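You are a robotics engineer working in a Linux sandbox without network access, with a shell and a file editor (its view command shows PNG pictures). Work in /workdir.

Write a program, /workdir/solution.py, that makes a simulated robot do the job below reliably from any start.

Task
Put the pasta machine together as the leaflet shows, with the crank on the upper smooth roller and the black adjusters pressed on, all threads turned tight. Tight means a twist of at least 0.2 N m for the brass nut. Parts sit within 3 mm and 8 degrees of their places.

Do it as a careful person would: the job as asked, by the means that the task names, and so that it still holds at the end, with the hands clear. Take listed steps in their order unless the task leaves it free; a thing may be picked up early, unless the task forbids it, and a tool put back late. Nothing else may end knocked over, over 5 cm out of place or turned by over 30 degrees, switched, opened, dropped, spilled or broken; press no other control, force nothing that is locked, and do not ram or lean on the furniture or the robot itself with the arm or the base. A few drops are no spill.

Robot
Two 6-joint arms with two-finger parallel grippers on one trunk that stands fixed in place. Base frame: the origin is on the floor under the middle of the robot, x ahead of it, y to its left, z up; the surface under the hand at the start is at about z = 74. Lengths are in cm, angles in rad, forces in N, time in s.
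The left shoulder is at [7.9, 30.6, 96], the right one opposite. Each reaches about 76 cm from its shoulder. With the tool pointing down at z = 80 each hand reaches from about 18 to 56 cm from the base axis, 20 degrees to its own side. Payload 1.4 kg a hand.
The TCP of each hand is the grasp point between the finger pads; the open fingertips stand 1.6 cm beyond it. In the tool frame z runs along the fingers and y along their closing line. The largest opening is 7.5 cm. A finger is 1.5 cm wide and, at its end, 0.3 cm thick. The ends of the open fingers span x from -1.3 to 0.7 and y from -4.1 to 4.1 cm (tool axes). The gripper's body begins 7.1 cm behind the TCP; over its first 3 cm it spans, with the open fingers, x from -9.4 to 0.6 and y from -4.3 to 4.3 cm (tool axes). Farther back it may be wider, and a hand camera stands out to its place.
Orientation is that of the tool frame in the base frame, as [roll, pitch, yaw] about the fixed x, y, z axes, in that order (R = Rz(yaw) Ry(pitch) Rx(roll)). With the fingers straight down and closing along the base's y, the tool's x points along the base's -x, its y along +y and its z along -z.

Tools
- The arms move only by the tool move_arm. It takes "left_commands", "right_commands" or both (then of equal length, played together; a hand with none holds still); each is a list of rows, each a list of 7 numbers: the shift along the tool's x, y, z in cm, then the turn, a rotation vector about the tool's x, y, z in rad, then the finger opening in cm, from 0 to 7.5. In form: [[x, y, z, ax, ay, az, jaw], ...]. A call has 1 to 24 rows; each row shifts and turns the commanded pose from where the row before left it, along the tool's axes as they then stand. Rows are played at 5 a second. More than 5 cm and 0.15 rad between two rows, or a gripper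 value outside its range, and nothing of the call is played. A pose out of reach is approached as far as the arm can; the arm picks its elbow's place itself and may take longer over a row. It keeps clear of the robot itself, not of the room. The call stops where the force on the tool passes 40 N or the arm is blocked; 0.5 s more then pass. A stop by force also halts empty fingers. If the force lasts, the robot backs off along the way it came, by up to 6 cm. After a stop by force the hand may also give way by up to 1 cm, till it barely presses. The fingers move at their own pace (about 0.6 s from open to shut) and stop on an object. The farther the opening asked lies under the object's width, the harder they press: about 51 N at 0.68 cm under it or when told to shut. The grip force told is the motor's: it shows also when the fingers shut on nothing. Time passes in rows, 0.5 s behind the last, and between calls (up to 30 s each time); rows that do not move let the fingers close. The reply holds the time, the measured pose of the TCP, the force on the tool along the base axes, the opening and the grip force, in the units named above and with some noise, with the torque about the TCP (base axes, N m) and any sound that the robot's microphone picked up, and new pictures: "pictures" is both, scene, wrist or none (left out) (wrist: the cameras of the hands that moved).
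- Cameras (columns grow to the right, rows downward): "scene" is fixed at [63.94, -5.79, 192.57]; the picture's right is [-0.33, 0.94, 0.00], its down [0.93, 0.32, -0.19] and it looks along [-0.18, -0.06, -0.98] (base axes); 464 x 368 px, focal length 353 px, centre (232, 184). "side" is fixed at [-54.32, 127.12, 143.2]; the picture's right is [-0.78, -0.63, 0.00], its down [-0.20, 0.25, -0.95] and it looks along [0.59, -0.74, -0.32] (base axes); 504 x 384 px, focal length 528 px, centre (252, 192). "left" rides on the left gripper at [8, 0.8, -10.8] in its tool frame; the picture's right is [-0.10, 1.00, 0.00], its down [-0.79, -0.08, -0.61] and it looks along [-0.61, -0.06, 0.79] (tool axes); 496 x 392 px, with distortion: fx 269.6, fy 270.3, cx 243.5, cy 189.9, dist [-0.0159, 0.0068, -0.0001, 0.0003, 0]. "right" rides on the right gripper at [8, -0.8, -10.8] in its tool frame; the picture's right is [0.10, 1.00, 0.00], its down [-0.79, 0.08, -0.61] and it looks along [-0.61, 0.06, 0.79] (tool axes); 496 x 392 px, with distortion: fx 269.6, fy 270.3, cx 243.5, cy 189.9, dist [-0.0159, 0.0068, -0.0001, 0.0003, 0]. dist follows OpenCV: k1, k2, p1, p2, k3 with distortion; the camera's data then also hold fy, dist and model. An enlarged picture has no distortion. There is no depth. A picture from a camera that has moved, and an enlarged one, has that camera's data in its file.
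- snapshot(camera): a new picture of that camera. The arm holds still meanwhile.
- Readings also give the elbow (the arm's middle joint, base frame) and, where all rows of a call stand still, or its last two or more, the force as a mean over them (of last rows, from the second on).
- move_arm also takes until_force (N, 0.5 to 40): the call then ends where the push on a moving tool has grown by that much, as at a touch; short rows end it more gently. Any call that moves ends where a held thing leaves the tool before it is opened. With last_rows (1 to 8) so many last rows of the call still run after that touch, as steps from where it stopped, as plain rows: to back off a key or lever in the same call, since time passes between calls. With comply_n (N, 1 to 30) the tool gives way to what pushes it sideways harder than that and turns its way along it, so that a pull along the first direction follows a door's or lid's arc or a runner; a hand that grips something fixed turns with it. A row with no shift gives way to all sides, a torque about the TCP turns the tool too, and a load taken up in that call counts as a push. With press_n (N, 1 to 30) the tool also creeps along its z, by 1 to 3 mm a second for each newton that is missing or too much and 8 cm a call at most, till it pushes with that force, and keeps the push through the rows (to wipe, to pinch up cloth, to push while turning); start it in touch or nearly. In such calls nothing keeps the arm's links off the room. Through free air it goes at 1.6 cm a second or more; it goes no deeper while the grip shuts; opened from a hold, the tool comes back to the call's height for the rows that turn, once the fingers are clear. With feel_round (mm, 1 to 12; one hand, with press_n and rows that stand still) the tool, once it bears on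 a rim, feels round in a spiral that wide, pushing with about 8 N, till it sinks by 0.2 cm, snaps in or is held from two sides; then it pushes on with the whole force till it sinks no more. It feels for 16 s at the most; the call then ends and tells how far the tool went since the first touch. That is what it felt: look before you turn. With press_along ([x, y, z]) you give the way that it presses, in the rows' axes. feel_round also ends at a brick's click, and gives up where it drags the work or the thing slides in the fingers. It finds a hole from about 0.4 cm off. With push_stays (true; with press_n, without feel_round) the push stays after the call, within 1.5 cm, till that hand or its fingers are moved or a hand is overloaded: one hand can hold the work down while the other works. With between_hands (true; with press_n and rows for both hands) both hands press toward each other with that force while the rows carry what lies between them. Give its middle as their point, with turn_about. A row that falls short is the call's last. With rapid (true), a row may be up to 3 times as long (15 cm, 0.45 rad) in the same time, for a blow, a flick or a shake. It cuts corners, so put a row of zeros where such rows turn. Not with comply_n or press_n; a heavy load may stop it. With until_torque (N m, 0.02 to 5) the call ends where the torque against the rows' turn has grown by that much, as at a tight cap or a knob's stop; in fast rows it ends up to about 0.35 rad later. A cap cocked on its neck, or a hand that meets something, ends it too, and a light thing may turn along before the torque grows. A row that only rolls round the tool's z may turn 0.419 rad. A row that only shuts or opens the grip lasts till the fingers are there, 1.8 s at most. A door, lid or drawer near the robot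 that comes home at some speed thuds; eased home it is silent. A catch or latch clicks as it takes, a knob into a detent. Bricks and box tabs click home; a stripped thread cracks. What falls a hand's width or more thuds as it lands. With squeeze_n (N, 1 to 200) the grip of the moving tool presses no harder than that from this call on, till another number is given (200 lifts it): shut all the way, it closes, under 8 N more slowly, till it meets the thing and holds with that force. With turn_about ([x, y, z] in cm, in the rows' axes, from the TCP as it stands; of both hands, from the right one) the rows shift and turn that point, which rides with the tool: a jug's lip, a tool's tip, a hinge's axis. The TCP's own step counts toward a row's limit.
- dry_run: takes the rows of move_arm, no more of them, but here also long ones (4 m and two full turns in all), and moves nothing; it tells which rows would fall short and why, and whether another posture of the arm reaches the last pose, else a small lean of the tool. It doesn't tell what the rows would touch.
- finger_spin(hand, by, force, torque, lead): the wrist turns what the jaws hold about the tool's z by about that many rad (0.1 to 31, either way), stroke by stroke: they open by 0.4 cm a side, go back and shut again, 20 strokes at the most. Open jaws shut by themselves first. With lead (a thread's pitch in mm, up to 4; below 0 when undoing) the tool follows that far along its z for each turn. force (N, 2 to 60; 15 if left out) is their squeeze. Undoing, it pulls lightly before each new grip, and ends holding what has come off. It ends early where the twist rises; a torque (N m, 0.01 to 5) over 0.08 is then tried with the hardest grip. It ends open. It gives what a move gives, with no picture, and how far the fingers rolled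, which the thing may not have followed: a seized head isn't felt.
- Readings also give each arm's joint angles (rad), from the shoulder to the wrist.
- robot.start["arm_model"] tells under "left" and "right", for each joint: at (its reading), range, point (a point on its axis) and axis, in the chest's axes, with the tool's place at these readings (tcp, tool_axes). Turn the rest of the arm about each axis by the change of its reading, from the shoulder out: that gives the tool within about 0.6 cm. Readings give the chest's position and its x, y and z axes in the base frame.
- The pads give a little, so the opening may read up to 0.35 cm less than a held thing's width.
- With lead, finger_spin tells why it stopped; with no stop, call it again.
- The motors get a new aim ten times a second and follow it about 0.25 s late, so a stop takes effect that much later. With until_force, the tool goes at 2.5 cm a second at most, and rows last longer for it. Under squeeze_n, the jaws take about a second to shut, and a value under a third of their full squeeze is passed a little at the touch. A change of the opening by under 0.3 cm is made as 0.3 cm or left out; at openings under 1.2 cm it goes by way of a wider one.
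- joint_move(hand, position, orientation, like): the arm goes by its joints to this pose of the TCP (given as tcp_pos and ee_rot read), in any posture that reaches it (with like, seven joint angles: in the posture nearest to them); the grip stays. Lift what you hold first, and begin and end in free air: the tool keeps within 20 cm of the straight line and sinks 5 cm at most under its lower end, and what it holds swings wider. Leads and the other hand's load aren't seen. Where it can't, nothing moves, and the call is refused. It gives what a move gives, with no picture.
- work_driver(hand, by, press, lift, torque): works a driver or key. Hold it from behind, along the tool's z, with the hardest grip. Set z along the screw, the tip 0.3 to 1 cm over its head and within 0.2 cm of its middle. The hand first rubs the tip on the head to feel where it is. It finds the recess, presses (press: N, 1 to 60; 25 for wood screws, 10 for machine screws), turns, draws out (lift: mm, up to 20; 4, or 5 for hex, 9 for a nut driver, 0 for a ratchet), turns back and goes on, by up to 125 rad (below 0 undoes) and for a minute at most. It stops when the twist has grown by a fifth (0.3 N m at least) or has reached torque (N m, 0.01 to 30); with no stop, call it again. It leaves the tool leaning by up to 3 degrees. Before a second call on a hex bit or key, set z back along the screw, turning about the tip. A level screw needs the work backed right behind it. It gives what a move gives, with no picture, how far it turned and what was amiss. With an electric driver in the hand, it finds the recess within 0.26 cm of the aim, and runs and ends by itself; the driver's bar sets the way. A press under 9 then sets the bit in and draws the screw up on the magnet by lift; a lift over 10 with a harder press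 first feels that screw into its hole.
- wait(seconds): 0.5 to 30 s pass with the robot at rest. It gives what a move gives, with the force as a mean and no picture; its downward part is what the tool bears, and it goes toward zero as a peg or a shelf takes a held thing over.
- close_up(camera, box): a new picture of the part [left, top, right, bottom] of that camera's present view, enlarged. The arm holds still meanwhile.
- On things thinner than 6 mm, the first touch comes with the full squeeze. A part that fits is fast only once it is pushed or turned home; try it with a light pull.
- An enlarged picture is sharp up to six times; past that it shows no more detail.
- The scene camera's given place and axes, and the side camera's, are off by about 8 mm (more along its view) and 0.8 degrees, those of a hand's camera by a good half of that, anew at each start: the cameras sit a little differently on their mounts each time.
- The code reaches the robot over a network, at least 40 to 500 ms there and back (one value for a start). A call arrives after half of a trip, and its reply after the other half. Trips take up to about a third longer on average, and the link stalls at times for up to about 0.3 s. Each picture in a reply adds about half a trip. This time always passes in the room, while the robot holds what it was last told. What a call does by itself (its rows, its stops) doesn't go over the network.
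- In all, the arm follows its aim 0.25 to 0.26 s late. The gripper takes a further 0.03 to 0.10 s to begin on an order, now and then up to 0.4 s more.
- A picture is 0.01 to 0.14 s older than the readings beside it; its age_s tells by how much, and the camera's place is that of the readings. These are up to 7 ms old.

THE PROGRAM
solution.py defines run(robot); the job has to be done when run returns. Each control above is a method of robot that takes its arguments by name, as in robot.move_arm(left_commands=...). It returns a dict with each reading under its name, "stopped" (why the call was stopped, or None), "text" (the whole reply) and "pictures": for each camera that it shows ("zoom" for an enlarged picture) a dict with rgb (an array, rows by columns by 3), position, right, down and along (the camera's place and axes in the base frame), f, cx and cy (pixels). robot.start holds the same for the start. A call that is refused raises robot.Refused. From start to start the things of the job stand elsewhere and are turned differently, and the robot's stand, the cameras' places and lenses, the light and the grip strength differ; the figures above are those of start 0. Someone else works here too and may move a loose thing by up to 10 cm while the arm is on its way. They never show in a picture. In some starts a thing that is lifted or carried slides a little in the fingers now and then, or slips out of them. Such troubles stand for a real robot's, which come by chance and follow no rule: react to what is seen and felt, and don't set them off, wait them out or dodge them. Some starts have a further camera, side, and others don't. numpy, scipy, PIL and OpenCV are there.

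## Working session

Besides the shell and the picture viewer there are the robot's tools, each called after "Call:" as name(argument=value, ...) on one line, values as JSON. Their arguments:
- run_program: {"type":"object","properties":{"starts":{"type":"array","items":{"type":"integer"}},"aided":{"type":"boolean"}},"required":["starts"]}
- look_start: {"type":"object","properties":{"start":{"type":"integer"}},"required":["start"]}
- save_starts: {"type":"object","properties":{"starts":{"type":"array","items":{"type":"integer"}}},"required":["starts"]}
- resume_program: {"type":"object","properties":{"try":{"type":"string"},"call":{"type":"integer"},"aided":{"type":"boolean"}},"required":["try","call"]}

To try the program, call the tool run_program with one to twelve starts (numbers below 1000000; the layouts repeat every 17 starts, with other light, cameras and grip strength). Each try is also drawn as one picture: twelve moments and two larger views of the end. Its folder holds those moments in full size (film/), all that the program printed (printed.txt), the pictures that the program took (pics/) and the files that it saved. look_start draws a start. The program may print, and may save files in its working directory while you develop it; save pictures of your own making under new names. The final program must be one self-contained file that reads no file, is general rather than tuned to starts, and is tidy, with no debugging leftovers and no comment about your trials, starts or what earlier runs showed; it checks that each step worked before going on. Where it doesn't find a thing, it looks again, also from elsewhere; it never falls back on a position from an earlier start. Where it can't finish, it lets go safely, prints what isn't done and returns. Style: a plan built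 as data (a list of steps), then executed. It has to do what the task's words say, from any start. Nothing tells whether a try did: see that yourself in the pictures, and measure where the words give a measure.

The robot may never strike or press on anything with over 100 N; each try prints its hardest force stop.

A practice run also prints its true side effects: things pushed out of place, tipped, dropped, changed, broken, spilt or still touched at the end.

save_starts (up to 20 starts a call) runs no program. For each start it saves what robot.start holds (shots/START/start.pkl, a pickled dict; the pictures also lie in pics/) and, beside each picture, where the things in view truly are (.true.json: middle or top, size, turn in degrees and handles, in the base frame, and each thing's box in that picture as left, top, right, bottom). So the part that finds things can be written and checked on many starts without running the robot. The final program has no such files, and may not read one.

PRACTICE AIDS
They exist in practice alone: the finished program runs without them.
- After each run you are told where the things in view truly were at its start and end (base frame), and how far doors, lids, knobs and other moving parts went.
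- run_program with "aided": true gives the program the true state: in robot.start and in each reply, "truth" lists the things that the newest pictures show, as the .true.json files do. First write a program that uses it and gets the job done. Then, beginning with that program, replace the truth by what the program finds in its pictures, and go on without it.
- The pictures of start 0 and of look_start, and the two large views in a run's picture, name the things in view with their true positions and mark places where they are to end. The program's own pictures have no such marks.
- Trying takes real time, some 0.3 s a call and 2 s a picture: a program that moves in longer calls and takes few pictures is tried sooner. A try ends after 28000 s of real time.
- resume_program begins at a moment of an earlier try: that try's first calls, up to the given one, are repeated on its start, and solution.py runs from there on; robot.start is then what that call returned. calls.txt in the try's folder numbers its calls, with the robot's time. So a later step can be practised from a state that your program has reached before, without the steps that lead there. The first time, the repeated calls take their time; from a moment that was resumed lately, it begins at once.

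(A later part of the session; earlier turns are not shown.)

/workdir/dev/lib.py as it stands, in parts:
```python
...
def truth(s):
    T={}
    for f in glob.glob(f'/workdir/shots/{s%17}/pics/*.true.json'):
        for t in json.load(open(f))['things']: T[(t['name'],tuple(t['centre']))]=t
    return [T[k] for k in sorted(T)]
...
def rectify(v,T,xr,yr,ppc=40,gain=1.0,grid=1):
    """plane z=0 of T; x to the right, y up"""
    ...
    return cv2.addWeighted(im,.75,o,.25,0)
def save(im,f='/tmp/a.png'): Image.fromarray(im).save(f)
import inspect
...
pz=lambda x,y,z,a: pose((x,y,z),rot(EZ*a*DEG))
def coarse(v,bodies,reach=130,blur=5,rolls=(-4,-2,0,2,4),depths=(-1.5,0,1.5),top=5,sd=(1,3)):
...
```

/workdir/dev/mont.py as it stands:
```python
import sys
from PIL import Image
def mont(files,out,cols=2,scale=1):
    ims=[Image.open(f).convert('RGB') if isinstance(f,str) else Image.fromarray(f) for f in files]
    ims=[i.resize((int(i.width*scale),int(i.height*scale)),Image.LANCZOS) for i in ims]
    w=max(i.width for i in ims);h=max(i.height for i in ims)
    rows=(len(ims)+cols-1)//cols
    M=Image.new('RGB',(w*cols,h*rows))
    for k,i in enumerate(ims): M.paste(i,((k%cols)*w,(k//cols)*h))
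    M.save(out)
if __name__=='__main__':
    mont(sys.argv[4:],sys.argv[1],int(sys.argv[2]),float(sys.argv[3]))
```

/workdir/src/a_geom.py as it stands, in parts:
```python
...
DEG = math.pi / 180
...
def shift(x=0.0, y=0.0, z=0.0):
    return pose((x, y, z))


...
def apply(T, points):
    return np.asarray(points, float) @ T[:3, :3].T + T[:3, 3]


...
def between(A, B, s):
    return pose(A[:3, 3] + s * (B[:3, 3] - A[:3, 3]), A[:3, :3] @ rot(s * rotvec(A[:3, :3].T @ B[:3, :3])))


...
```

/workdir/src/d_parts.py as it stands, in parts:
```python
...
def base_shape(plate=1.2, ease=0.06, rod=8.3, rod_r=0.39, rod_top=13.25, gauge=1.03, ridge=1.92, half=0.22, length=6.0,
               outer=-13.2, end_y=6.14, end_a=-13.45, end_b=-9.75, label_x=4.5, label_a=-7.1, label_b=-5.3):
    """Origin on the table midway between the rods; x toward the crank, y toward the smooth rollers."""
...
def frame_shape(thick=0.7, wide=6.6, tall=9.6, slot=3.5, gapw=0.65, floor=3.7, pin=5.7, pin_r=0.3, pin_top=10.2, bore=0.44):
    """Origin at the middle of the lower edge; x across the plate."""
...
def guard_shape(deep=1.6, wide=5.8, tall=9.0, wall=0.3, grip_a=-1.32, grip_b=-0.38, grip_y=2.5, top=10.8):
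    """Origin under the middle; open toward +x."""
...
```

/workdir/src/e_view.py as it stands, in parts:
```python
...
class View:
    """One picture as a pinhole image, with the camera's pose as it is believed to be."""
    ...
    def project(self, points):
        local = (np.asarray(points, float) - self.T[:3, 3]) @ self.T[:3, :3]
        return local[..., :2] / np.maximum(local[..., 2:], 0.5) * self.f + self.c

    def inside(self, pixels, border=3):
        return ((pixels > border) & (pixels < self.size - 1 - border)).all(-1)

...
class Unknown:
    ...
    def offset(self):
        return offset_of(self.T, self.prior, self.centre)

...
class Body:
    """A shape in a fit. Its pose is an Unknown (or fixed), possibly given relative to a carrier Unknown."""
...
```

Call:
run_program(starts=[26,27,28,29,30,31,32,33])

```text
start 26: the program ran to its end; ended at 7 s after 9 calls; force stops 0; side effects: none; picture: runs/012_start26/film.png
truly, at the start (base frame, cm): machine base middle [51.3, 11.0, 80.6], turned -91.0 degrees; smooth roller middle [39.2, 40.0, 76.6], turned -91.0 degrees; ribbed roller middle [45.7, 39.8, 76.6], turned -91.0 degrees; smooth roller middle [52.2, 39.7, 76.6], turned -91.0 degrees; ribbed roller middle [32.7, 40.1, 76.6], turned -91.0 degrees; slide block middle [72.0, 31.9, 75.0], turned -72.0 degrees; slide block middle [38.4, 17.1, 75.0], turned 123.0 degrees; side frame middle [64.9, -19.5, 79.9], turned -119.0 degrees; top bar middle [39.8, -24.9, 76.3], turned 100.0 degrees; slide block middle [33.7, 16.2, 75.0], turned 27.0 degrees; slide block middle [46.1, -9.4, 75.0], turned -63.0 degrees; side frame middle [61.5, -25.6, 79.9], turned -119.0 degrees; top bar middle [61.1, -10.1, 75.1], turned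 92.0 degrees; gear guard middle [64.0, 2.9, 79.4], turned -165.0 degrees; crank handle middle [36.6, 2.4, 75.0], turned -110.0 degrees; brass nut middle [55.4, -39.5, 74.9], turned 56.0 degrees
truly, at the end (base frame, cm): machine base middle [51.3, 11.0, 80.6], turned -91.0 degrees; smooth roller middle [39.2, 40.0, 76.6], turned -91.0 degrees; ribbed roller middle [45.7, 39.8, 76.6], turned -91.0 degrees; smooth roller middle [52.2, 39.7, 76.6], turned -91.0 degrees; ribbed roller middle [32.7, 40.1, 76.6], turned -91.0 degrees; slide block middle [72.0, 31.9, 75.0], turned -72.0 degrees; slide block middle [38.4, 17.1, 75.0], turned 123.0 degrees; side frame middle [64.9, -19.5, 79.9], turned -119.0 degrees; top bar middle [39.8, -24.9, 76.3], turned 100.0 degrees; slide block middle [33.7, 16.2, 75.0], turned 27.0 degrees; slide block middle [46.1, -9.4, 75.0], turned -63.0 degrees; side frame middle [61.5, -25.6, 79.9], turned -119.0 degrees; top bar middle [61.1, -10.1, 75.1], turned 92.0 degrees; gear guard middle [64.0, 2.9, 79.4], turned -165.0 degrees; crank handle middle [36.6, 2.4, 75.0], turned -110.0 degrees; brass nut middle [55.4, -39.5, 74.9], turned 56.0 degrees

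start 27: the program ran to its end; ended at 5 s after 10 calls; force stops 0; side effects: none; picture: runs/012_start27/film.png
truly, at the start (base frame, cm): machine base middle [49.6, 11.0, 80.6], turned -88.0 degrees; smooth roller middle [61.0, 26.9, 75.3], turned -88.0 degrees; ribbed roller middle [46.0, 38.1, 76.6], turned -107.0 degrees; smooth roller middle [52.2, 36.3, 76.6], turned -107.0 degrees; ribbed roller middle [33.5, 41.8, 76.6], turned -107.0 degrees; slide block middle [34.6, 14.0, 75.0], turned -141.0 degrees; slide block middle [36.7, 21.4, 75.0], turned 138.0 degrees; side frame middle [55.6, -21.8, 79.9], turned -101.0 degrees; top bar middle [67.0, -7.2, 75.1], turned -33.0 degrees; slide block middle [61.5, 3.0, 75.0], turned -168.0 degrees; slide block middle [36.5, 7.9, 75.0], turned -103.0 degrees; side frame middle [54.2, -28.7, 79.9], turned -101.0 degrees; top bar middle [37.8, -22.2, 76.3], turned -93.0 degrees; gear guard middle [66.2, 35.0, 79.4], turned -4.0 degrees; crank handle middle [35.0, -1.2, 75.0], turned -96.0 degrees; brass nut middle [43.2, -32.5, 74.9], turned -143.0 degrees
truly, at the end (base frame, cm): machine base middle [49.6, 11.0, 80.6], turned -88.0 degrees; smooth roller middle [61.0, 26.9, 75.3], turned -88.0 degrees; ribbed roller middle [46.0, 38.1, 76.6], turned -107.0 degrees; smooth roller middle [52.2, 36.3, 76.6], turned -107.0 degrees; ribbed roller middle [33.5, 41.8, 76.6], turned -107.0 degrees; slide block middle [34.6, 14.0, 75.0], turned -141.0 degrees; slide block middle [36.7, 21.4, 75.0], turned 138.0 degrees; side frame middle [55.6, -21.8, 79.9], turned -101.0 degrees; top bar middle [67.0, -7.2, 75.1], turned -33.0 degrees; slide block middle [61.5, 3.0, 75.0], turned -168.0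 degrees; slide block middle [36.5, 7.9, 75.0], turned -103.0 degrees; side frame middle [54.2, -28.7, 79.9], turned -101.0 degrees; top bar middle [37.8, -22.2, 76.3], turned -93.0 degrees; gear guard middle [66.2, 35.0, 79.4], turned -4.0 degrees; crank handle middle [35.0, -1.2, 75.0], turned -96.0 degrees; brass nut middle [43.2, -32.5, 74.9], turned -143.0 degrees

start 28: the program ran to its end; ended at 9 s after 11 calls; force stops 0; side effects: none; picture: runs/012_start28/film.png
truly, at the start (base frame, cm): machine base middle [49.9, -2.4, 80.6], turned 91.0 degrees; smooth roller middle [40.6, 27.3, 76.6], turned -89.0 degrees; ribbed roller middle [47.1, 27.4, 76.6], turned -89.0 degrees; smooth roller middle [60.7, 29.3, 75.5], turned 149.0 degrees; ribbed roller middle [34.1, 27.1, 76.6], turned -89.0 degrees; slide block middle [32.6, 2.2, 75.0], turned -62.0 degrees; slide block middle [46.8, -21.2, 75.0], turned 93.0 degrees; side frame middle [54.5, -28.7, 79.9], turned -91.0 degrees; top bar middle [41.8, -27.6, 75.8], turned 172.0 degrees; slide block middle [29.4, 27.7, 75.0], turned 158.0 degrees; slide block middle [39.1, 11.2, 75.0], turned 131.0 degrees; side frame middle [54.4, -35.7, 79.9], turned -91.0 degrees; top bar middle [51.6, -44.9, 75.1], turned 141.0 degrees; gear guard middle [65.8, 14.6, 79.4], turned 135.0 degrees; crank handle middle [35.4, -10.1, 75.0], turned -70.0 degrees; brass nut middle [65.4, -10.0, 74.9], turned -94.0 degrees
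truly, at the end (base frame, cm): machine base middle [49.9, -2.4, 80.6], turned 91.0 degrees; smooth roller middle [40.6, 27.3, 76.6], turned -89.0 degrees; ribbed roller middle [47.1, 27.4, 76.6], turned -89.0 degrees; smooth roller middle [60.7, 29.3, 75.5], turned 149.0 degrees; ribbed roller middle [34.1, 27.1, 76.6], turned -89.0 degrees; slide block middle [32.6, 2.2, 75.0], turned -62.0 degrees; slide block middle [46.8, -21.2, 75.0], turned 93.0 degrees; side frame middle [54.5, -28.7, 79.9], turned -91.0 degrees; top bar middle [41.8, -27.6, 75.8], turned 172.0 degrees; slide block middle [29.4, 27.7, 75.0], turned 158.0 degrees; slide block middle [39.1, 11.2, 75.0], turned 131.0 degrees; side frame middle [54.4, -35.7, 79.9], turned -91.0 degrees; top bar middle [51.6, -44.9, 75.1], turned 141.0 degrees; gear guard middle [65.8, 14.6, 79.4], turned 135.0 degrees; crank handle middle [35.4, -10.1, 75.0], turned -70.0 degrees; brass nut middle [65.4, -10.0, 74.9], turned -94.0 degrees

start 29: the program ran to its end; ended at 5 s after 12 calls; force stops 0; side effects: none; picture: runs/012_start29/film.png
truly, at the start (base frame, cm): machine base middle [62.1, 6.4, 80.6], turned 72.0 degrees; smooth roller middle [46.5, 42.7, 76.6], turned -85.0 degrees; ribbed roller middle [53.0, 43.3, 76.6], turned -85.0 degrees; smooth roller middle [59.4, 43.8, 76.6], turned -85.0 degrees; ribbed roller middle [40.0, 42.2, 76.6], turned -85.0 degrees; slide block middle [34.4, 40.8, 75.0], turned 123.0 degrees; slide block middle [39.6, -0.9, 75.0], turned 174.0 degrees; side frame middle [58.4, -14.6, 79.9], turned -81.0 degrees; top bar middle [62.5, -16.9, 75.9], turned 98.0 degrees; slide block middle [34.6, 45.7, 75.0], turned 154.0 degrees;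 slide block middle [55.6, 23.7, 75.0], turned -176.0 degrees; side frame middle [59.5, -21.5, 79.9], turned -81.0 degrees; top bar middle [40.0, -15.9, 76.3], turned -61.0 degrees; gear guard middle [73.7, 34.7, 79.4], turned -73.0 degrees; crank handle middle [40.5, 8.1, 75.0], turned -122.0 degrees; brass nut middle [47.2, 21.7, 74.9], turned 149.0 degrees
truly, at the end (base frame, cm): machine base middle [62.1, 6.4, 80.6], turned 72.0 degrees; smooth roller middle [46.5, 42.7, 76.6], turned -85.0 degrees; ribbed roller middle [53.0, 43.3, 76.6], turned -85.0 degrees; smooth roller middle [59.4, 43.8, 76.6], turned -85.0 degrees; ribbed roller middle [40.0, 42.2, 76.6], turned -85.0 degrees; slide block middle [34.4, 40.8, 75.0], turned 123.0 degrees; slide block middle [39.6, -0.9, 75.0], turned 174.0 degrees; side frame middle [58.4, -14.6, 79.9], turned -81.0 degrees; top bar middle [62.5, -16.9, 75.9], turned 98.0 degrees; slide block middle [34.6, 45.7, 75.0], turned 154.0 degrees; slide block middle [55.6, 23.7, 75.0], turned -176.0 degrees; side frame middle [59.5, -21.5, 79.9], turned -81.0 degrees; top bar middle [40.0, -15.9, 76.3], turned -61.0 degrees; gear guard middle [73.7, 34.7, 79.4], turned -73.0 degrees; crank handle middle [40.5, 8.1, 75.0], turned -122.0 degrees; brass nut middle [47.2, 21.7, 74.9], turned 149.0 degrees

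start 30: the program ran to its end; ended at 8 s after 10 calls; force stops 0; side effects: none; picture: runs/012_start30/film.png
truly, at the start (base frame, cm): machine base middle [54.6, 2.0, 80.6], turned -92.0 degrees; smooth roller middle [43.8, 32.3, 76.6], turned -90.0 degrees; ribbed roller middle [50.3, 32.3, 76.6], turned -90.0 degrees; smooth roller middle [56.8, 32.2, 76.6], turned -90.0 degrees; ribbed roller middle [37.3, 32.3, 76.6], turned -90.0 degrees; slide block middle [65.9, 9.2, 75.0], turned 172.0 degrees; slide block middle [70.5, 4.7, 75.0], turned -74.0 degrees; side frame middle [65.0, -22.4, 79.9], turned -73.0 degrees; top bar middle [46.1, -22.3, 76.3], turned -112.0 degrees; slide block middle [73.2, -5.1, 75.0], turned 149.0 degrees; slide block middle [67.8, -8.7, 75.0], turned 178.0 degrees; side frame middle [67.1, -29.1, 79.9], turned -73.0 degrees; top bar middle [36.0, -36.0, 75.1], turned 4.0 degrees; gear guard middle [68.3, 20.3, 79.4], turned 149.0 degrees; crank handle middle [39.6, 5.6, 75.0], turned -114.0 degrees; brass nut middle [49.9, -35.5, 74.9], turned -47.0 degrees
truly, at the end (base frame, cm): machine base middle [54.6, 2.0, 80.6], turned -92.0 degrees; smooth roller middle [43.8, 32.3, 76.6], turned -90.0 degrees; ribbed roller middle [50.3, 32.3, 76.6], turned -90.0 degrees; smooth roller middle [56.8, 32.2, 76.6], turned -90.0 degrees; ribbed roller middle [37.3, 32.3, 76.6], turned -90.0 degrees; slide block middle [65.9, 9.2, 75.0], turned 172.0 degrees; slide block middle [70.5, 4.7, 75.0], turned -74.0 degrees; side frame middle [65.0, -22.4, 79.9], turned -73.0 degrees; top bar middle [46.1, -22.3, 76.3], turned -112.0 degrees; slide block middle [73.2, -5.1, 75.0], turned 149.0 degrees; slide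 block middle [67.8, -8.7, 75.0], turned 178.0 degrees; side frame middle [67.1, -29.1, 79.9], turned -73.0 degrees; top bar middle [36.0, -36.0, 75.1], turned 4.0 degrees; gear guard middle [68.3, 20.3, 79.4], turned 149.0 degrees; crank handle middle [39.6, 5.6, 75.0], turned -114.0 degrees; brass nut middle [49.9, -35.5, 74.9], turned -47.0 degrees

start 31: the program ran to its end; ended at 5 s after 13 calls; force stops 0; side effects: none; picture: runs/012_start31/film.png
truly, at the start (base frame, cm): machine base middle [55.4, 6.3, 80.6], turned -89.0 degrees; smooth roller middle [45.7, 34.1, 76.6], turned -74.0 degrees; ribbed roller middle [51.9, 35.9, 76.6], turned -74.0 degrees; smooth roller middle [68.4, 43.5, 75.3], turned -83.0 degrees; ribbed roller middle [39.5, 32.2, 76.6], turned -74.0 degrees; slide block middle [67.3, 0.7, 75.0], turned 104.0 degrees; slide block middle [38.5, -13.2, 75.0], turned 165.0 degrees; side frame middle [56.3, -24.2, 79.9], turned -69.0 degrees; top bar middle [38.4, -26.6, 76.1], turned -136.0 degrees; slide block middle [77.4, 28.9, 75.0], turned 139.0 degrees; slide block middle [34.2, -13.1, 75.0], turned -180.0 degrees; side frame middle [58.8, -30.7, 79.9], turned -69.0 degrees; top bar middle [39.2, -44.0, 75.1], turned -164.0 degrees; gear guard middle [70.5, 17.0, 79.4], turned -26.0 degrees; crank handle middle [42.4, -2.1, 75.0], turned -90.0 degrees; brass nut middle [71.1, -25.3, 74.9], turned -180.0 degrees
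truly, at the end (base frame, cm): machine base middle [55.4, 6.3, 80.6], turned -89.0 degrees; smooth roller middle [45.7, 34.1, 76.6], turned -74.0 degrees; ribbed roller middle [51.9, 35.9, 76.6], turned -74.0 degrees; smooth roller middle [68.4, 43.5, 75.3], turned -83.0 degrees; ribbed roller middle [39.5, 32.2, 76.6], turned -74.0 degrees; slide block middle [67.3, 0.7, 75.0], turned 104.0 degrees; slide block middle [38.5, -13.2, 75.0], turned 165.0 degrees; side frame middle [56.3, -24.2, 79.9], turned -69.0 degrees; top bar middle [38.4, -26.6, 76.1], turned -136.0 degrees; slide block middle [77.4, 28.9, 75.0], turned 139.0 degrees; slide block middle [34.2, -13.1, 75.0], turned -180.0 degrees; side frame middle [58.8, -30.7, 79.9], turned -69.0 degrees; top bar middle [39.2, -44.0, 75.1], turned -164.0 degrees; gear guard middle [70.5, 17.0, 79.4], turned -26.0 degrees; crank handle middle [42.4, -2.1, 75.0], turned -90.0 degrees; brass nut middle [71.1, -25.3, 74.9], turned -180.0 degrees

start 32: the program ran to its end; ended at 4 s after 9 calls; force stops 0; side effects: none; picture: runs/012_start32/film.png
truly, at the start (base frame, cm): machine base middle [49.9, 2.4, 80.6], turned -91.0 degrees; smooth roller middle [47.2, 34.4, 76.6], turned -100.0 degrees; ribbed roller middle [53.6, 33.3, 76.6], turned -100.0 degrees; smooth roller middle [70.6, 27.7, 75.4], turned 6.0 degrees; ribbed roller middle [40.8, 35.5, 76.6], turned -100.0 degrees; slide block middle [63.7, 15.1, 75.0], turned 156.0 degrees; slide block middle [50.4, 17.8, 75.0], turned 21.0 degrees; side frame middle [54.7, -24.0, 79.9], turned -90.0 degrees; top bar middle [28.9, -20.2, 75.1], turned -177.0 degrees; slide block middle [66.6, 10.1, 75.0], turned 177.0 degrees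; slide block middle [60.8, 9.8, 75.0], turned 13.0 degrees; side frame middle [54.7, -31.0, 79.9], turned -90.0 degrees; top bar middle [38.4, -31.7, 76.3], turned 95.0 degrees; gear guard middle [64.5, -1.1, 79.4], turned 140.0 degrees; crank handle middle [33.7, -7.0, 75.0], turned -94.0 degrees; brass nut middle [52.6, -14.8, 74.9], turned -46.0 degrees
truly, at the end (base frame, cm): machine base middle [49.9, 2.4, 80.6], turned -91.0 degrees; smooth roller middle [47.2, 34.4, 76.6], turned -100.0 degrees; ribbed roller middle [53.6, 33.3, 76.6], turned -100.0 degrees; smooth roller middle [70.6, 27.7, 75.4], turned 6.0 degrees; ribbed roller middle [40.8, 35.5, 76.6], turned -100.0 degrees; slide block middle [63.7, 15.1, 75.0], turned 156.0 degrees; slide block middle [50.4, 17.8, 75.0], turned 21.0 degrees; side frame middle [54.7, -24.0, 79.9], turned -90.0 degrees; top bar middle [28.9, -20.2, 75.1], turned -177.0 degrees; slide block middle [66.6, 10.1, 75.0], turned 177.0 degrees; slide block middle [60.8, 9.8, 75.0], turned 13.0 degrees; side frame middle [54.7, -31.0, 79.9], turned -90.0 degrees; top bar middle [38.4, -31.7, 76.3], turned 95.0 degrees; gear guard middle [64.5, -1.1, 79.4], turned 140.0 degrees; crank handle middle [33.7, -7.0, 75.0], turned -94.0 degrees; brass nut middle [52.6, -14.8, 74.9], turned -46.0 degrees

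start 33: the program ran to its end; ended at 4 s after 15 calls; force stops 0; side effects: none; picture: runs/012_start33/film.png
truly, at the start (base frame, cm): machine base middle [55.3, 7.3, 80.6], turned -88.0 degrees; smooth roller middle [44.9, 35.9, 76.6], turned -91.0 degrees; ribbed roller middle [63.2, 45.6, 75.3], turned 95.0 degrees; smooth roller middle [57.9, 35.8, 76.6], turned -91.0 degrees; ribbed roller middle [38.4, 36.0, 76.6], turned -91.0 degrees; slide block middle [40.6, 21.2, 75.0], turned -160.0 degrees; slide block middle [52.5, 24.0, 75.0], turned 91.0 degrees; side frame middle [68.0, -17.5, 79.9], turned -89.0 degrees; top bar middle [57.3, -34.5, 75.1], turned 39.0 degrees; slide block middle [36.2, 17.1, 75.0], turned 91.0 degrees; slide block middle [39.9, -2.8, 75.0], turned 99.0 degrees; side frame middle [68.1, -24.5, 79.9], turned -89.0 degrees; top bar middle [34.8, -22.3, 75.1], turned -7.0 degrees; gear guard middle [71.0, 7.9, 79.4], turned -12.0 degrees; crank handle middle [39.2, 6.8, 75.0], turned -89.0 degrees; brass nut middle [60.6, -11.1, 74.9], turned 31.0 degrees
truly, at the end (base frame, cm): machine base middle [55.3, 7.3, 80.6], turned -88.0 degrees; smooth roller middle [44.9, 35.9, 76.6], turned -91.0 degrees; ribbed roller middle [63.2, 45.6, 75.3], turned 95.0 degrees; smooth roller middle [57.9, 35.8, 76.6], turned -91.0 degrees; ribbed roller middle [38.4, 36.0, 76.6], turned -91.0 degrees; slide block middle [40.6, 21.2, 75.0], turned -160.0 degrees; slide block middle [52.5, 24.0, 75.0], turned 91.0 degrees; side frame middle [68.0, -17.5, 79.9], turned -89.0 degrees; top bar middle [57.3, -34.5, 75.1], turned 39.0 degrees; slide block middle [36.2, 17.1, 75.0], turned 91.0 degrees; slide block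 middle [39.9, -2.8, 75.0], turned 99.0 degrees; side frame middle [68.1, -24.5, 79.9], turned -89.0 degrees; top bar middle [34.8, -22.3, 75.1], turned -7.0 degrees; gear guard middle [71.0, 7.9, 79.4], turned -12.0 degrees; crank handle middle [39.2, 6.8, 75.0], turned -89.0 degrees; brass nut middle [60.6, -11.1, 74.9], turned 31.0 degrees
```

```bash
cd /workdir/dev; mkdir -p data; cat > /tmp/f.py <<'E'
from lib import *
def stitch(whole,tiles):
    zoom=tiles[0]['f']/whole['f']; H,W=whole['rgb'].shape[:2]; size=(int(W*zoom),int(H*zoom))
    cx,cy=whole['cx']*zoom,whole['cy']*zoom
    out=cv2.warpAffine(whole['rgb'],np.array([[zoom,0,(zoom-1)/2],[0,zoom,(zoom-1)/2]]),size,flags=cv2.INTER_CUBIC)
    for t in tiles:
        cv2.warpAffine(t['rgb'],np.array([[1,0,cx-t['cx']],[0,1,cy-t['cy']]]),size,out,cv2.INTER_LINEAR,cv2.BORDER_TRANSPARENT)
    return dict(tiles[0],rgb=out,cx=cx,cy=cy)
ims=[]
for s in range(17,34):
    pic,out=pickle.load(open(glob.glob(f'/workdir/runs/01[12]_start{s}/tiles.pkl')[0],'rb'))
    P=stitch(pic,[z for _,z in out]); pickle.dump(P,open(f'data/survey{s}.pkl','wb'))
    v=View(P); im=rectify(v,pz(0,0,74,-90),(-66,70),(14,92),ppc=5,grid=1000); cv2.putText(im,str(s),(5,20),0,.7,(255,255,0),2); ims.append(im)
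    if s<20: print([(b,z['f'],z['cx'],z['cy']) for b,z in out[:2]],pic['f'],pic['cx'],pic['cy'],pic.get('dist'))
mont(ims[:6],'/tmp/a.png',2); mont(ims[6:12],'/tmp/b.png',2); mont(ims[12:],'/tmp/c.png',2)
E
python3 - < /tmp/f.py
```

```text
[([7, 25, 142, 132], 1703.2, 773.3, 546.6), ([126, 25, 261, 132], 1703.2, 364.3, 546.6)] 495.5 232.0 184.0 None
[([65, 31, 200, 138], 1355.8, 574.0, 526.0), ([192, 31, 327, 138], 1355.8, 137.5, 526.0)] 394.5 232.0 184.0 None
[([47, 49, 217, 183], 1181.3, 504.9, 369.6), ([169, 49, 339, 183], 1181.3, 172.0, 369.6)] 432.8 232.0 184.0 None
```

View /tmp/a.png

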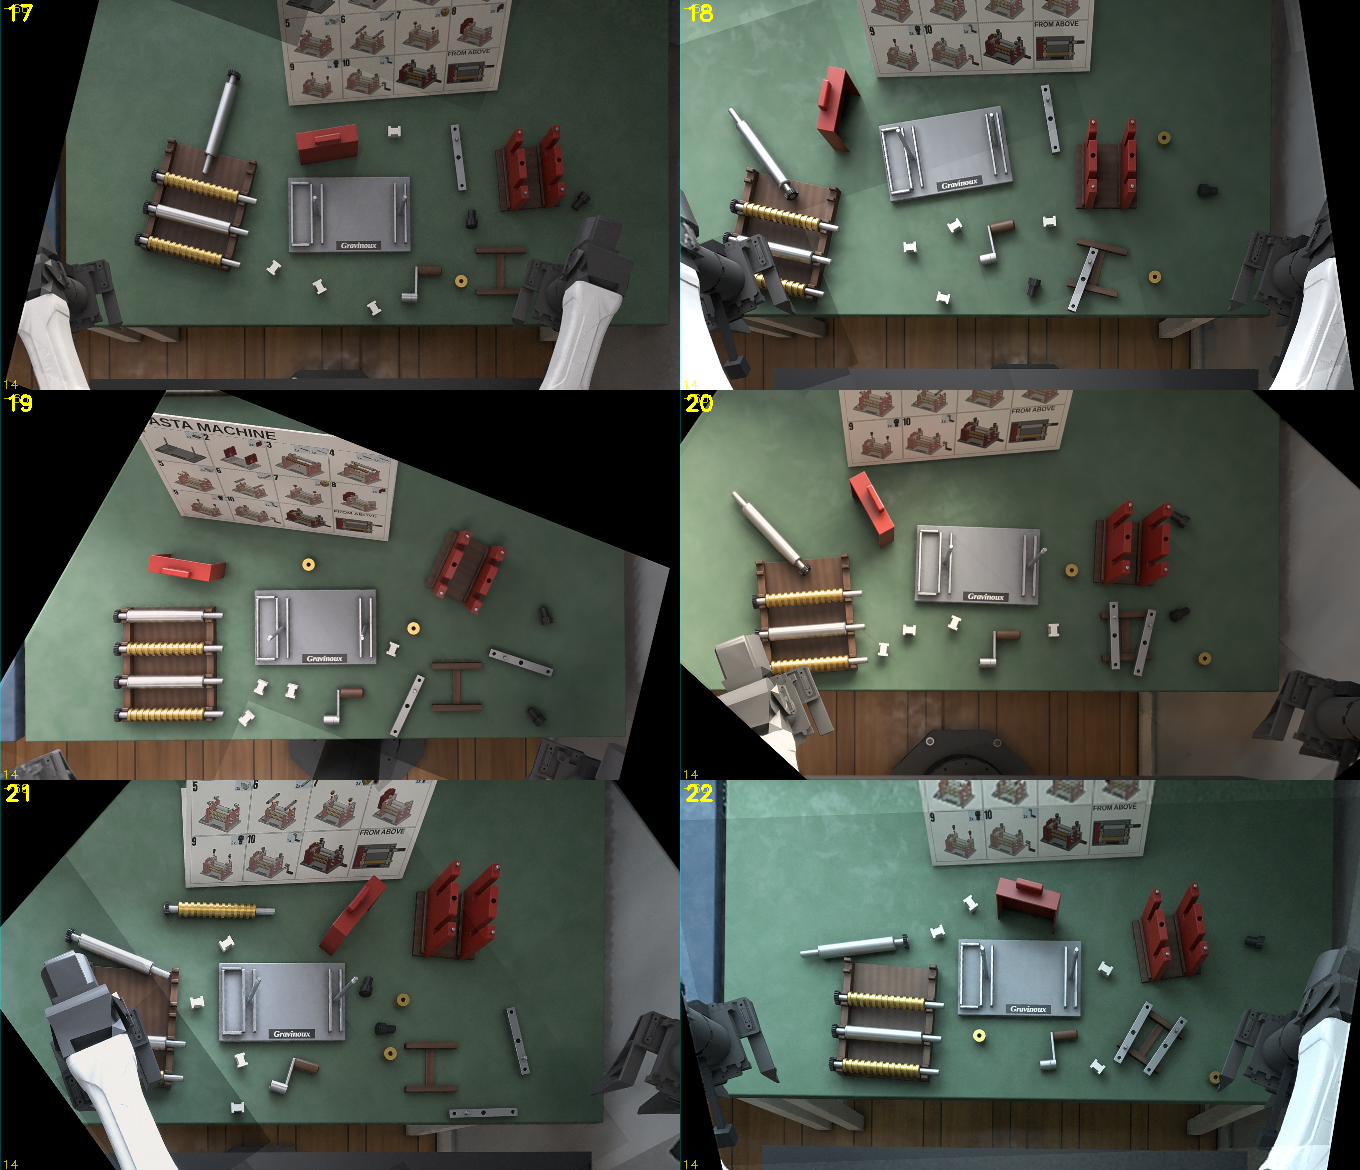

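View /tmp/b.png

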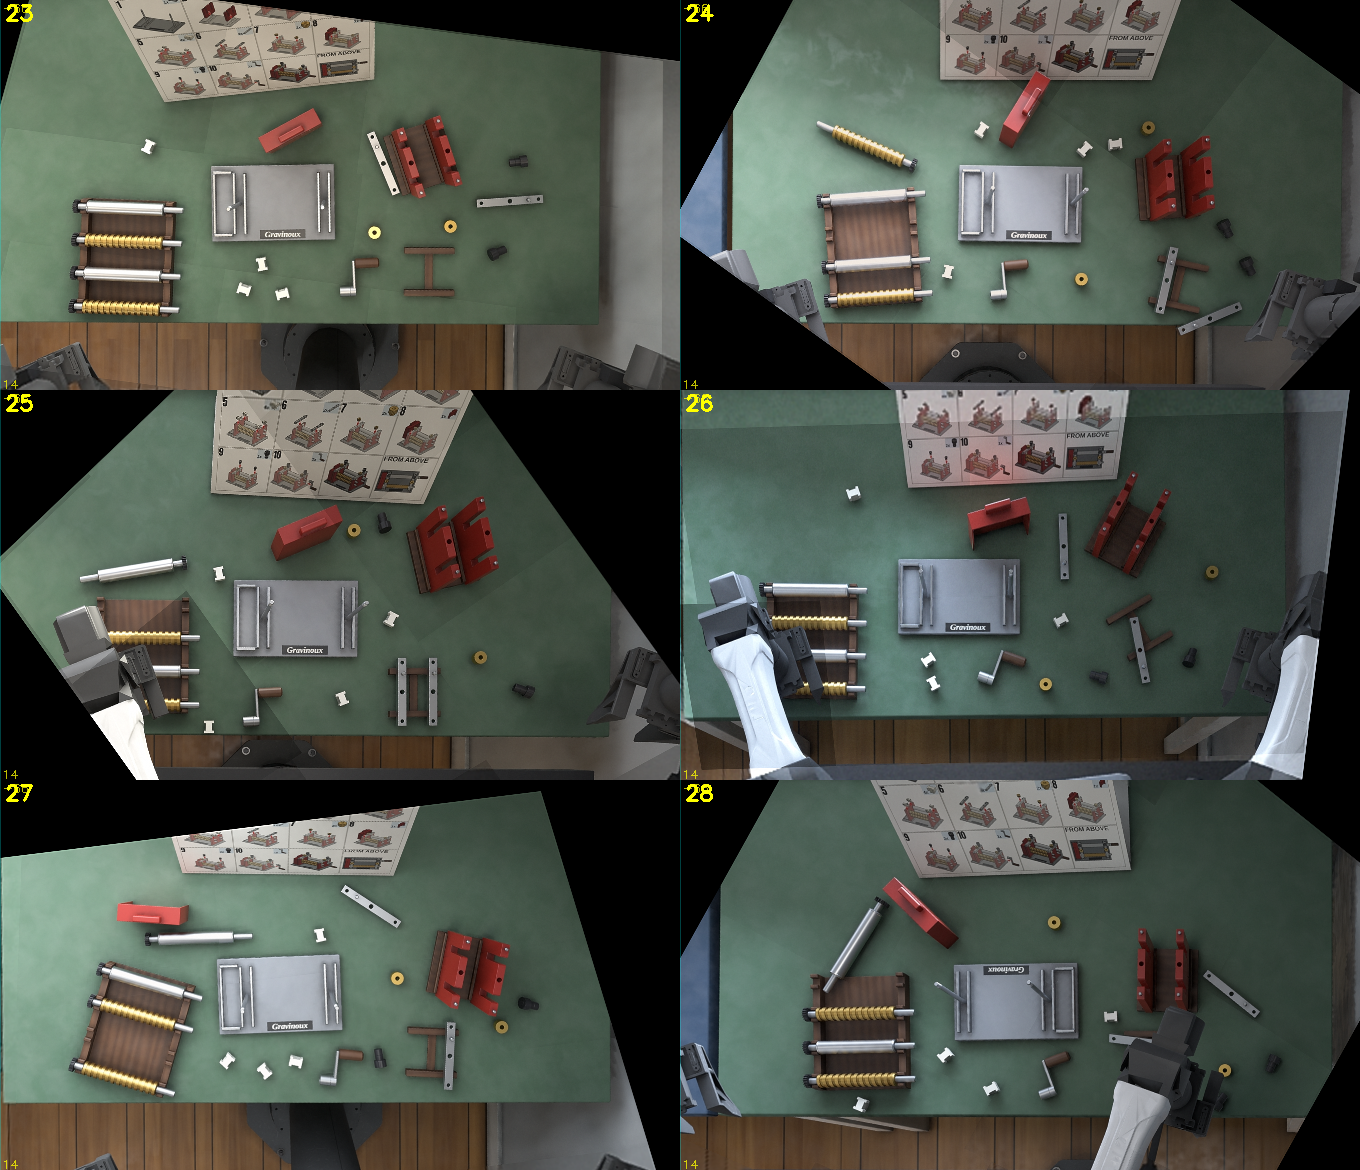

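View /tmp/c.png

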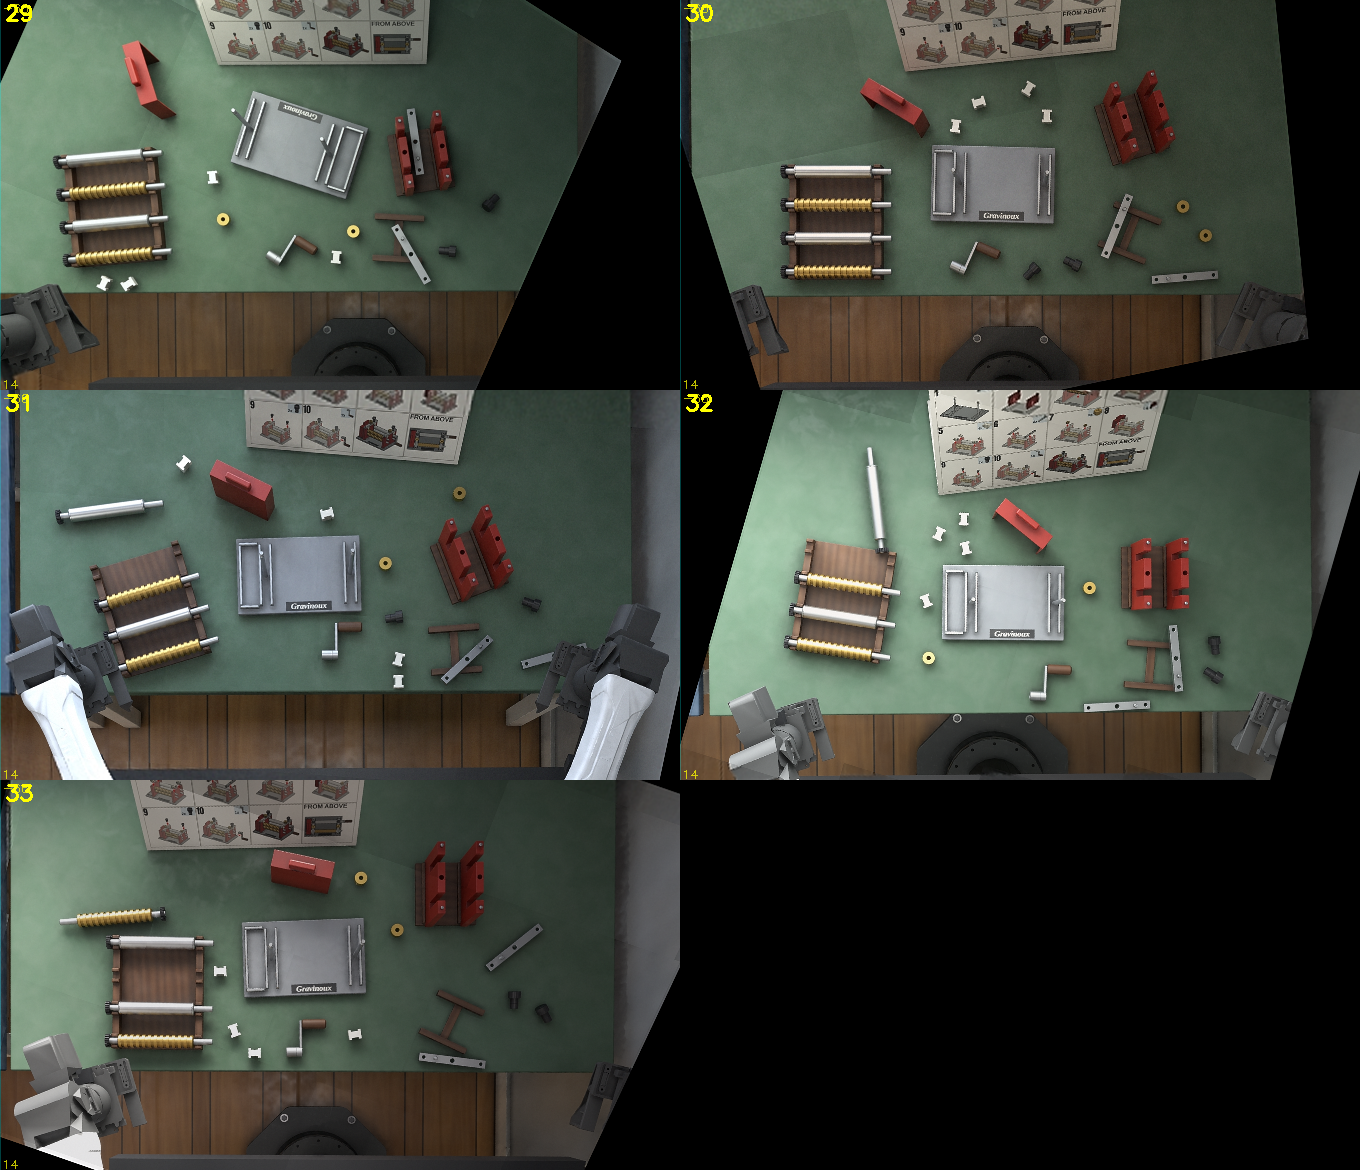

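```bash
cd /workdir/dev; cat >> lib.py <<'E'
def true_pose(t):
    """part origin pose from a truth entry (tilt ignored)"""
    T=pz(*t['centre'],t['yaw']); n=t['name']
    if 'base' in n: return T@shift(1.8,0,-6.6)
    if 'roller' in n: return T@shift(-.55)
    return T@shift(0,0,-t['size'][2]/2)
E
cat > /tmp/f.py <<'E'
from lib import *
def table_field(v):
    small=cv2.resize(v.rgb,None,fx=.25,fy=.25,interpolation=cv2.INTER_AREA).astype(np.float32)+4
    log=np.log(small); ch=np.stack([log[...,0]-log[...,1],log[...,2]-log[...,1]],-1)
    P=v.project(np.array([(x,y,74) for x in np.linspace(30,70,30) for y in np.linspace(-45,45,60)]))
    P=(P[v.inside(P)]/4).astype(int); s=ch[P[:,1],P[:,0]]
    m=np.median(s,0)
    for r in (.2,.12,.08): m=s[np.linalg.norm(s-m,axis=1)<r].mean(0)
    w=(np.linalg.norm(ch-m,axis=2)<.11).astype(np.float32); w=cv2.erode(w,np.ones((3,3)))+1e-6
    for it in range(2):
        f=cv2.GaussianBlur(log*w[...,None],(0,0),12)/cv2.GaussianBlur(w,(0,0),12)[...,None]
        d=log-f; w=((np.hypot(d[...,0]-d[...,1],d[...,2]-d[...,1])<.1)&(abs(d[...,1])<.3)).astype(np.float32)+1e-6
    return cv2.resize(f,tuple(v.size)),m
res={}
for s in range(17,34):
    v=View(pickle.load(open(f'data/survey{s}.pkl','rb'))); tr=truth(s)
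    B=[Body(base_shape(),true_pose(t)) for t in tr if 'base' in t['name']]+[Body(frame_shape(),true_pose(t)) for t in tr if 'frame' in t['name']]+[Body(guard_shape(),true_pose(t)) for t in tr if 'guard' in t['name']]
    su,cam=coarse(v,B,reach=60,blur=3,rolls=(-1,0,1),depths=(0,),top=2,sd=(1,1))
    f,m=table_field(v); L=np.log(cv2.GaussianBlur(v.rgb,(0,0),1).astype(np.float32)+4)-f
    print(s,'%.2f'%su,m,cam.offset[:3],cam.offset[3:]/DEG)
    for t in tr:
        T=true_pose(t); n=t['name']
        sp={'machine base':[(0,0,1.2),(4,3,1.2)],'smooth roller':[(0,0,0),(4,.7,0),(-4,-.7,0)],'ribbed roller':[(0,0,0),(4,.6,0),(-4,-.6,0)],'slide block':[(0,0,2)],'side frame':[(0,1.5,9.6),(0,4,2),(0,0,4)],'top bar':[(0,-3,1.2),(0,1.7,1.2)],'gear guard':[(.6,3,9),(0,0,3)],'brass nut':[(.8,0,1.9),(-.8,0,1.9)]}.get(n,[])
        for p in sp:
            u=v.project(apply(T,p)).round().astype(int)
            if v.inside(u): res.setdefault(n,[]).append(L[u[1],u[0]])
        if 'roller' in n:
            u=v.project(apply(T,(-9.7,0,.5))).round().astype(int); res.setdefault('gear',[]).append(L[u[1],u[0]])
        if 'frame' in n:
            u=v.project(apply(T,(0,0,-.3))).round().astype(int)
    t=[t for t in tr if 'smooth' in t['name'] and t['centre'][2]>76.5]
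    if t:
        u=v.project(apply(true_pose(t[0]),(0,3.2,-2))).round().astype(int); res.setdefault('wood',[]).append(L[u[1],u[0]])
    pickle.dump(v.T,open(f'data/cam{s}.pkl','wb'))
np.set_printoptions(precision=2)
for n,x in res.items():
    x=np.array(x); F=np.stack([x.mean(1),x[:,0]-x[:,1],x[:,2]-x[:,1]],1); print('%-14s'%n,*[np.percentile(F[:,k],[8,25,50,75,92]) for k in range(3)])
E
python3 - < /tmp/f.py
```

```text
17 0.83 [-0.173 -0.161] [ 0.803 -0.319  1.176] [-0.353  0.156 -0.112]
18 0.76 [-0.2   -0.154] [ 0.665  0.145 -0.625] [0.588 0.981 0.068]
19 0.86 [-0.153 -0.157] [0.405 0.195 1.576] [-0.316 -0.213 -0.483]
20 0.78 [-0.14  -0.208] [ 0.795 -0.131 -0.487] [-0.441  0.135  0.227]
21 0.78 [-0.201 -0.149] [ 0.679 -0.759 -2.431] [-0.59   0.67  -0.119]
22 0.83 [-0.314 -0.123] [-0.088 -0.007  0.71 ] [-0.339  0.427  0.734]
23 0.87 [-0.156 -0.217] [0.668 0.323 0.168] [-0.534  0.156  0.35 ]
24 0.79 [-0.177 -0.137] [0.554 0.469 0.307] [0.272 0.212 0.453]
25 0.85 [-0.178 -0.169] [ 0.291  0.115 -0.361] [0.114 0.489 0.349]
26 0.80 [-0.244 -0.103] [-0.033  0.54   1.474] [ 0.244 -0.114 -0.51 ]
27 0.82 [-0.212 -0.145] [ 0.285 -0.258  0.234] [ 0.518  0.009 -0.275]
28 0.84 [-0.219 -0.12 ] [ 1.246  0.572 -0.385] [-0.565 -0.578  0.154]
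29 0.77 [-0.229 -0.189] [0.342 0.623 2.032] [-0.247  0.801 -0.118]
30 0.83 [-0.161 -0.195] [ 0.372 -0.256  0.066] [-0.544  0.409 -0.251]
31 0.82 [-0.219 -0.115] [ 0.726 -0.348 -0.991] [ 0.188 -0.086 -0.143]
32 0.87 [-0.202 -0.169] [ 0.138 -0.883  1.566] [ 0.742 -0.126 -0.554]
33 0.85 [-0.18  -0.156] [-0.51  -0.007  1.387] [0.895 0.418 0.276]
brass nut      [0.28 0.3  0.42 0.54 0.77] [0.31 0.35 0.37 0.38 0.39] [-0.43 -0.42 -0.41 -0.39 -0.32]
gear guard     [-0.93 -0.11  0.08  0.15  0.32] [0.71 0.83 0.96 1.04 1.12] [-0.06  0.08  0.11  0.14  0.16]
machine base   [0.51 0.57 0.63 0.66 0.71] [0.15 0.15 0.16 0.16 0.17] [0.18 0.19 0.19 0.2  0.21]
ribbed roller  [-0.24  0.11  0.33  0.75  1.03] [0.19 0.25 0.37 0.41 0.43] [-0.48 -0.44 -0.39 -0.11  0.11]
gear           [-1.   -0.83 -0.61 -0.45 -0.08] [0.17 0.18 0.19 0.2  0.22] [0.15 0.17 0.18 0.19 0.21]
side frame     [-0.69 -0.51 -0.28 -0.04  0.05] [0.94 1.08 1.16 1.24 1.43] [-0.08 -0.02  0.07  0.09  0.11]
slide block    [0.68 0.77 0.91 0.97 1.  ] [0.17 0.19 0.2  0.22 0.24] [0.1  0.13 0.14 0.15 0.19]
smooth roller  [-0.05  0.32  0.64  0.8   0.98] [0.17 0.18 0.2  0.22 0.26] [0.08 0.11 0.14 0.16 0.19]
top bar        [0.44 0.54 0.65 0.72 0.81] [0.17 0.17 0.18 0.19 0.2 ] [0.16 0.17 0.17 0.18 0.2 ]
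wood           [-0.85 -0.62 -0.46 -0.23 -0.06] [0.17 0.33 0.37 0.41 0.43] [0.01 0.03 0.06 0.09 0.13]
```

```bash
cd /workdir/dev; cat > /tmp/f.py <<'E'
from lib import *
def V(s): return View(pickle.load(open(f'data/survey{s}.pkl','rb')),pickle.load(open(f'data/cam{s}.pkl','rb')))
def tp(s,n): return [true_pose(t) for t in truth(s) if n in t['name']]
ims=[]
T=tp(20,'smooth')[0]@shift(0,3.25,-2); ims.append(rectify(V(20),T,(-12,12),(-2,14),22,1.3,2))
T=tp(24,'smooth')[1]@shift(0,-9.75,-2); ims.append(rectify(V(24),T,(-12,12),(-2,14),22,1.3,2))
for s in (32,27):
    a,b=tp(s,'frame'); T=between(a,b,.5); ims.append(rectify(V(s),T,(-12,12),(-8,8),22,2.2,2))
ims.append(rectify(V(23),pz(37.5,-19.5,75.2,-90),(-12,12),(-8,8),22,2,2)); ims.append(rectify(V(21),pz(34.5,-19.5,75.2,-90),(-12,12),(-8,8),22,2,2))
mont(ims,'/tmp/a.png',2)
E
python3 - < /tmp/f.py; cd ..; for r in 006 007 008 009; do ls runs/${r}_start2/pics/*zoom.png | wc -l; done
```

```text
0
19
14
40ls: cannot access 'runs/006_start2/pics/*zoom.png': No such file or directory
```

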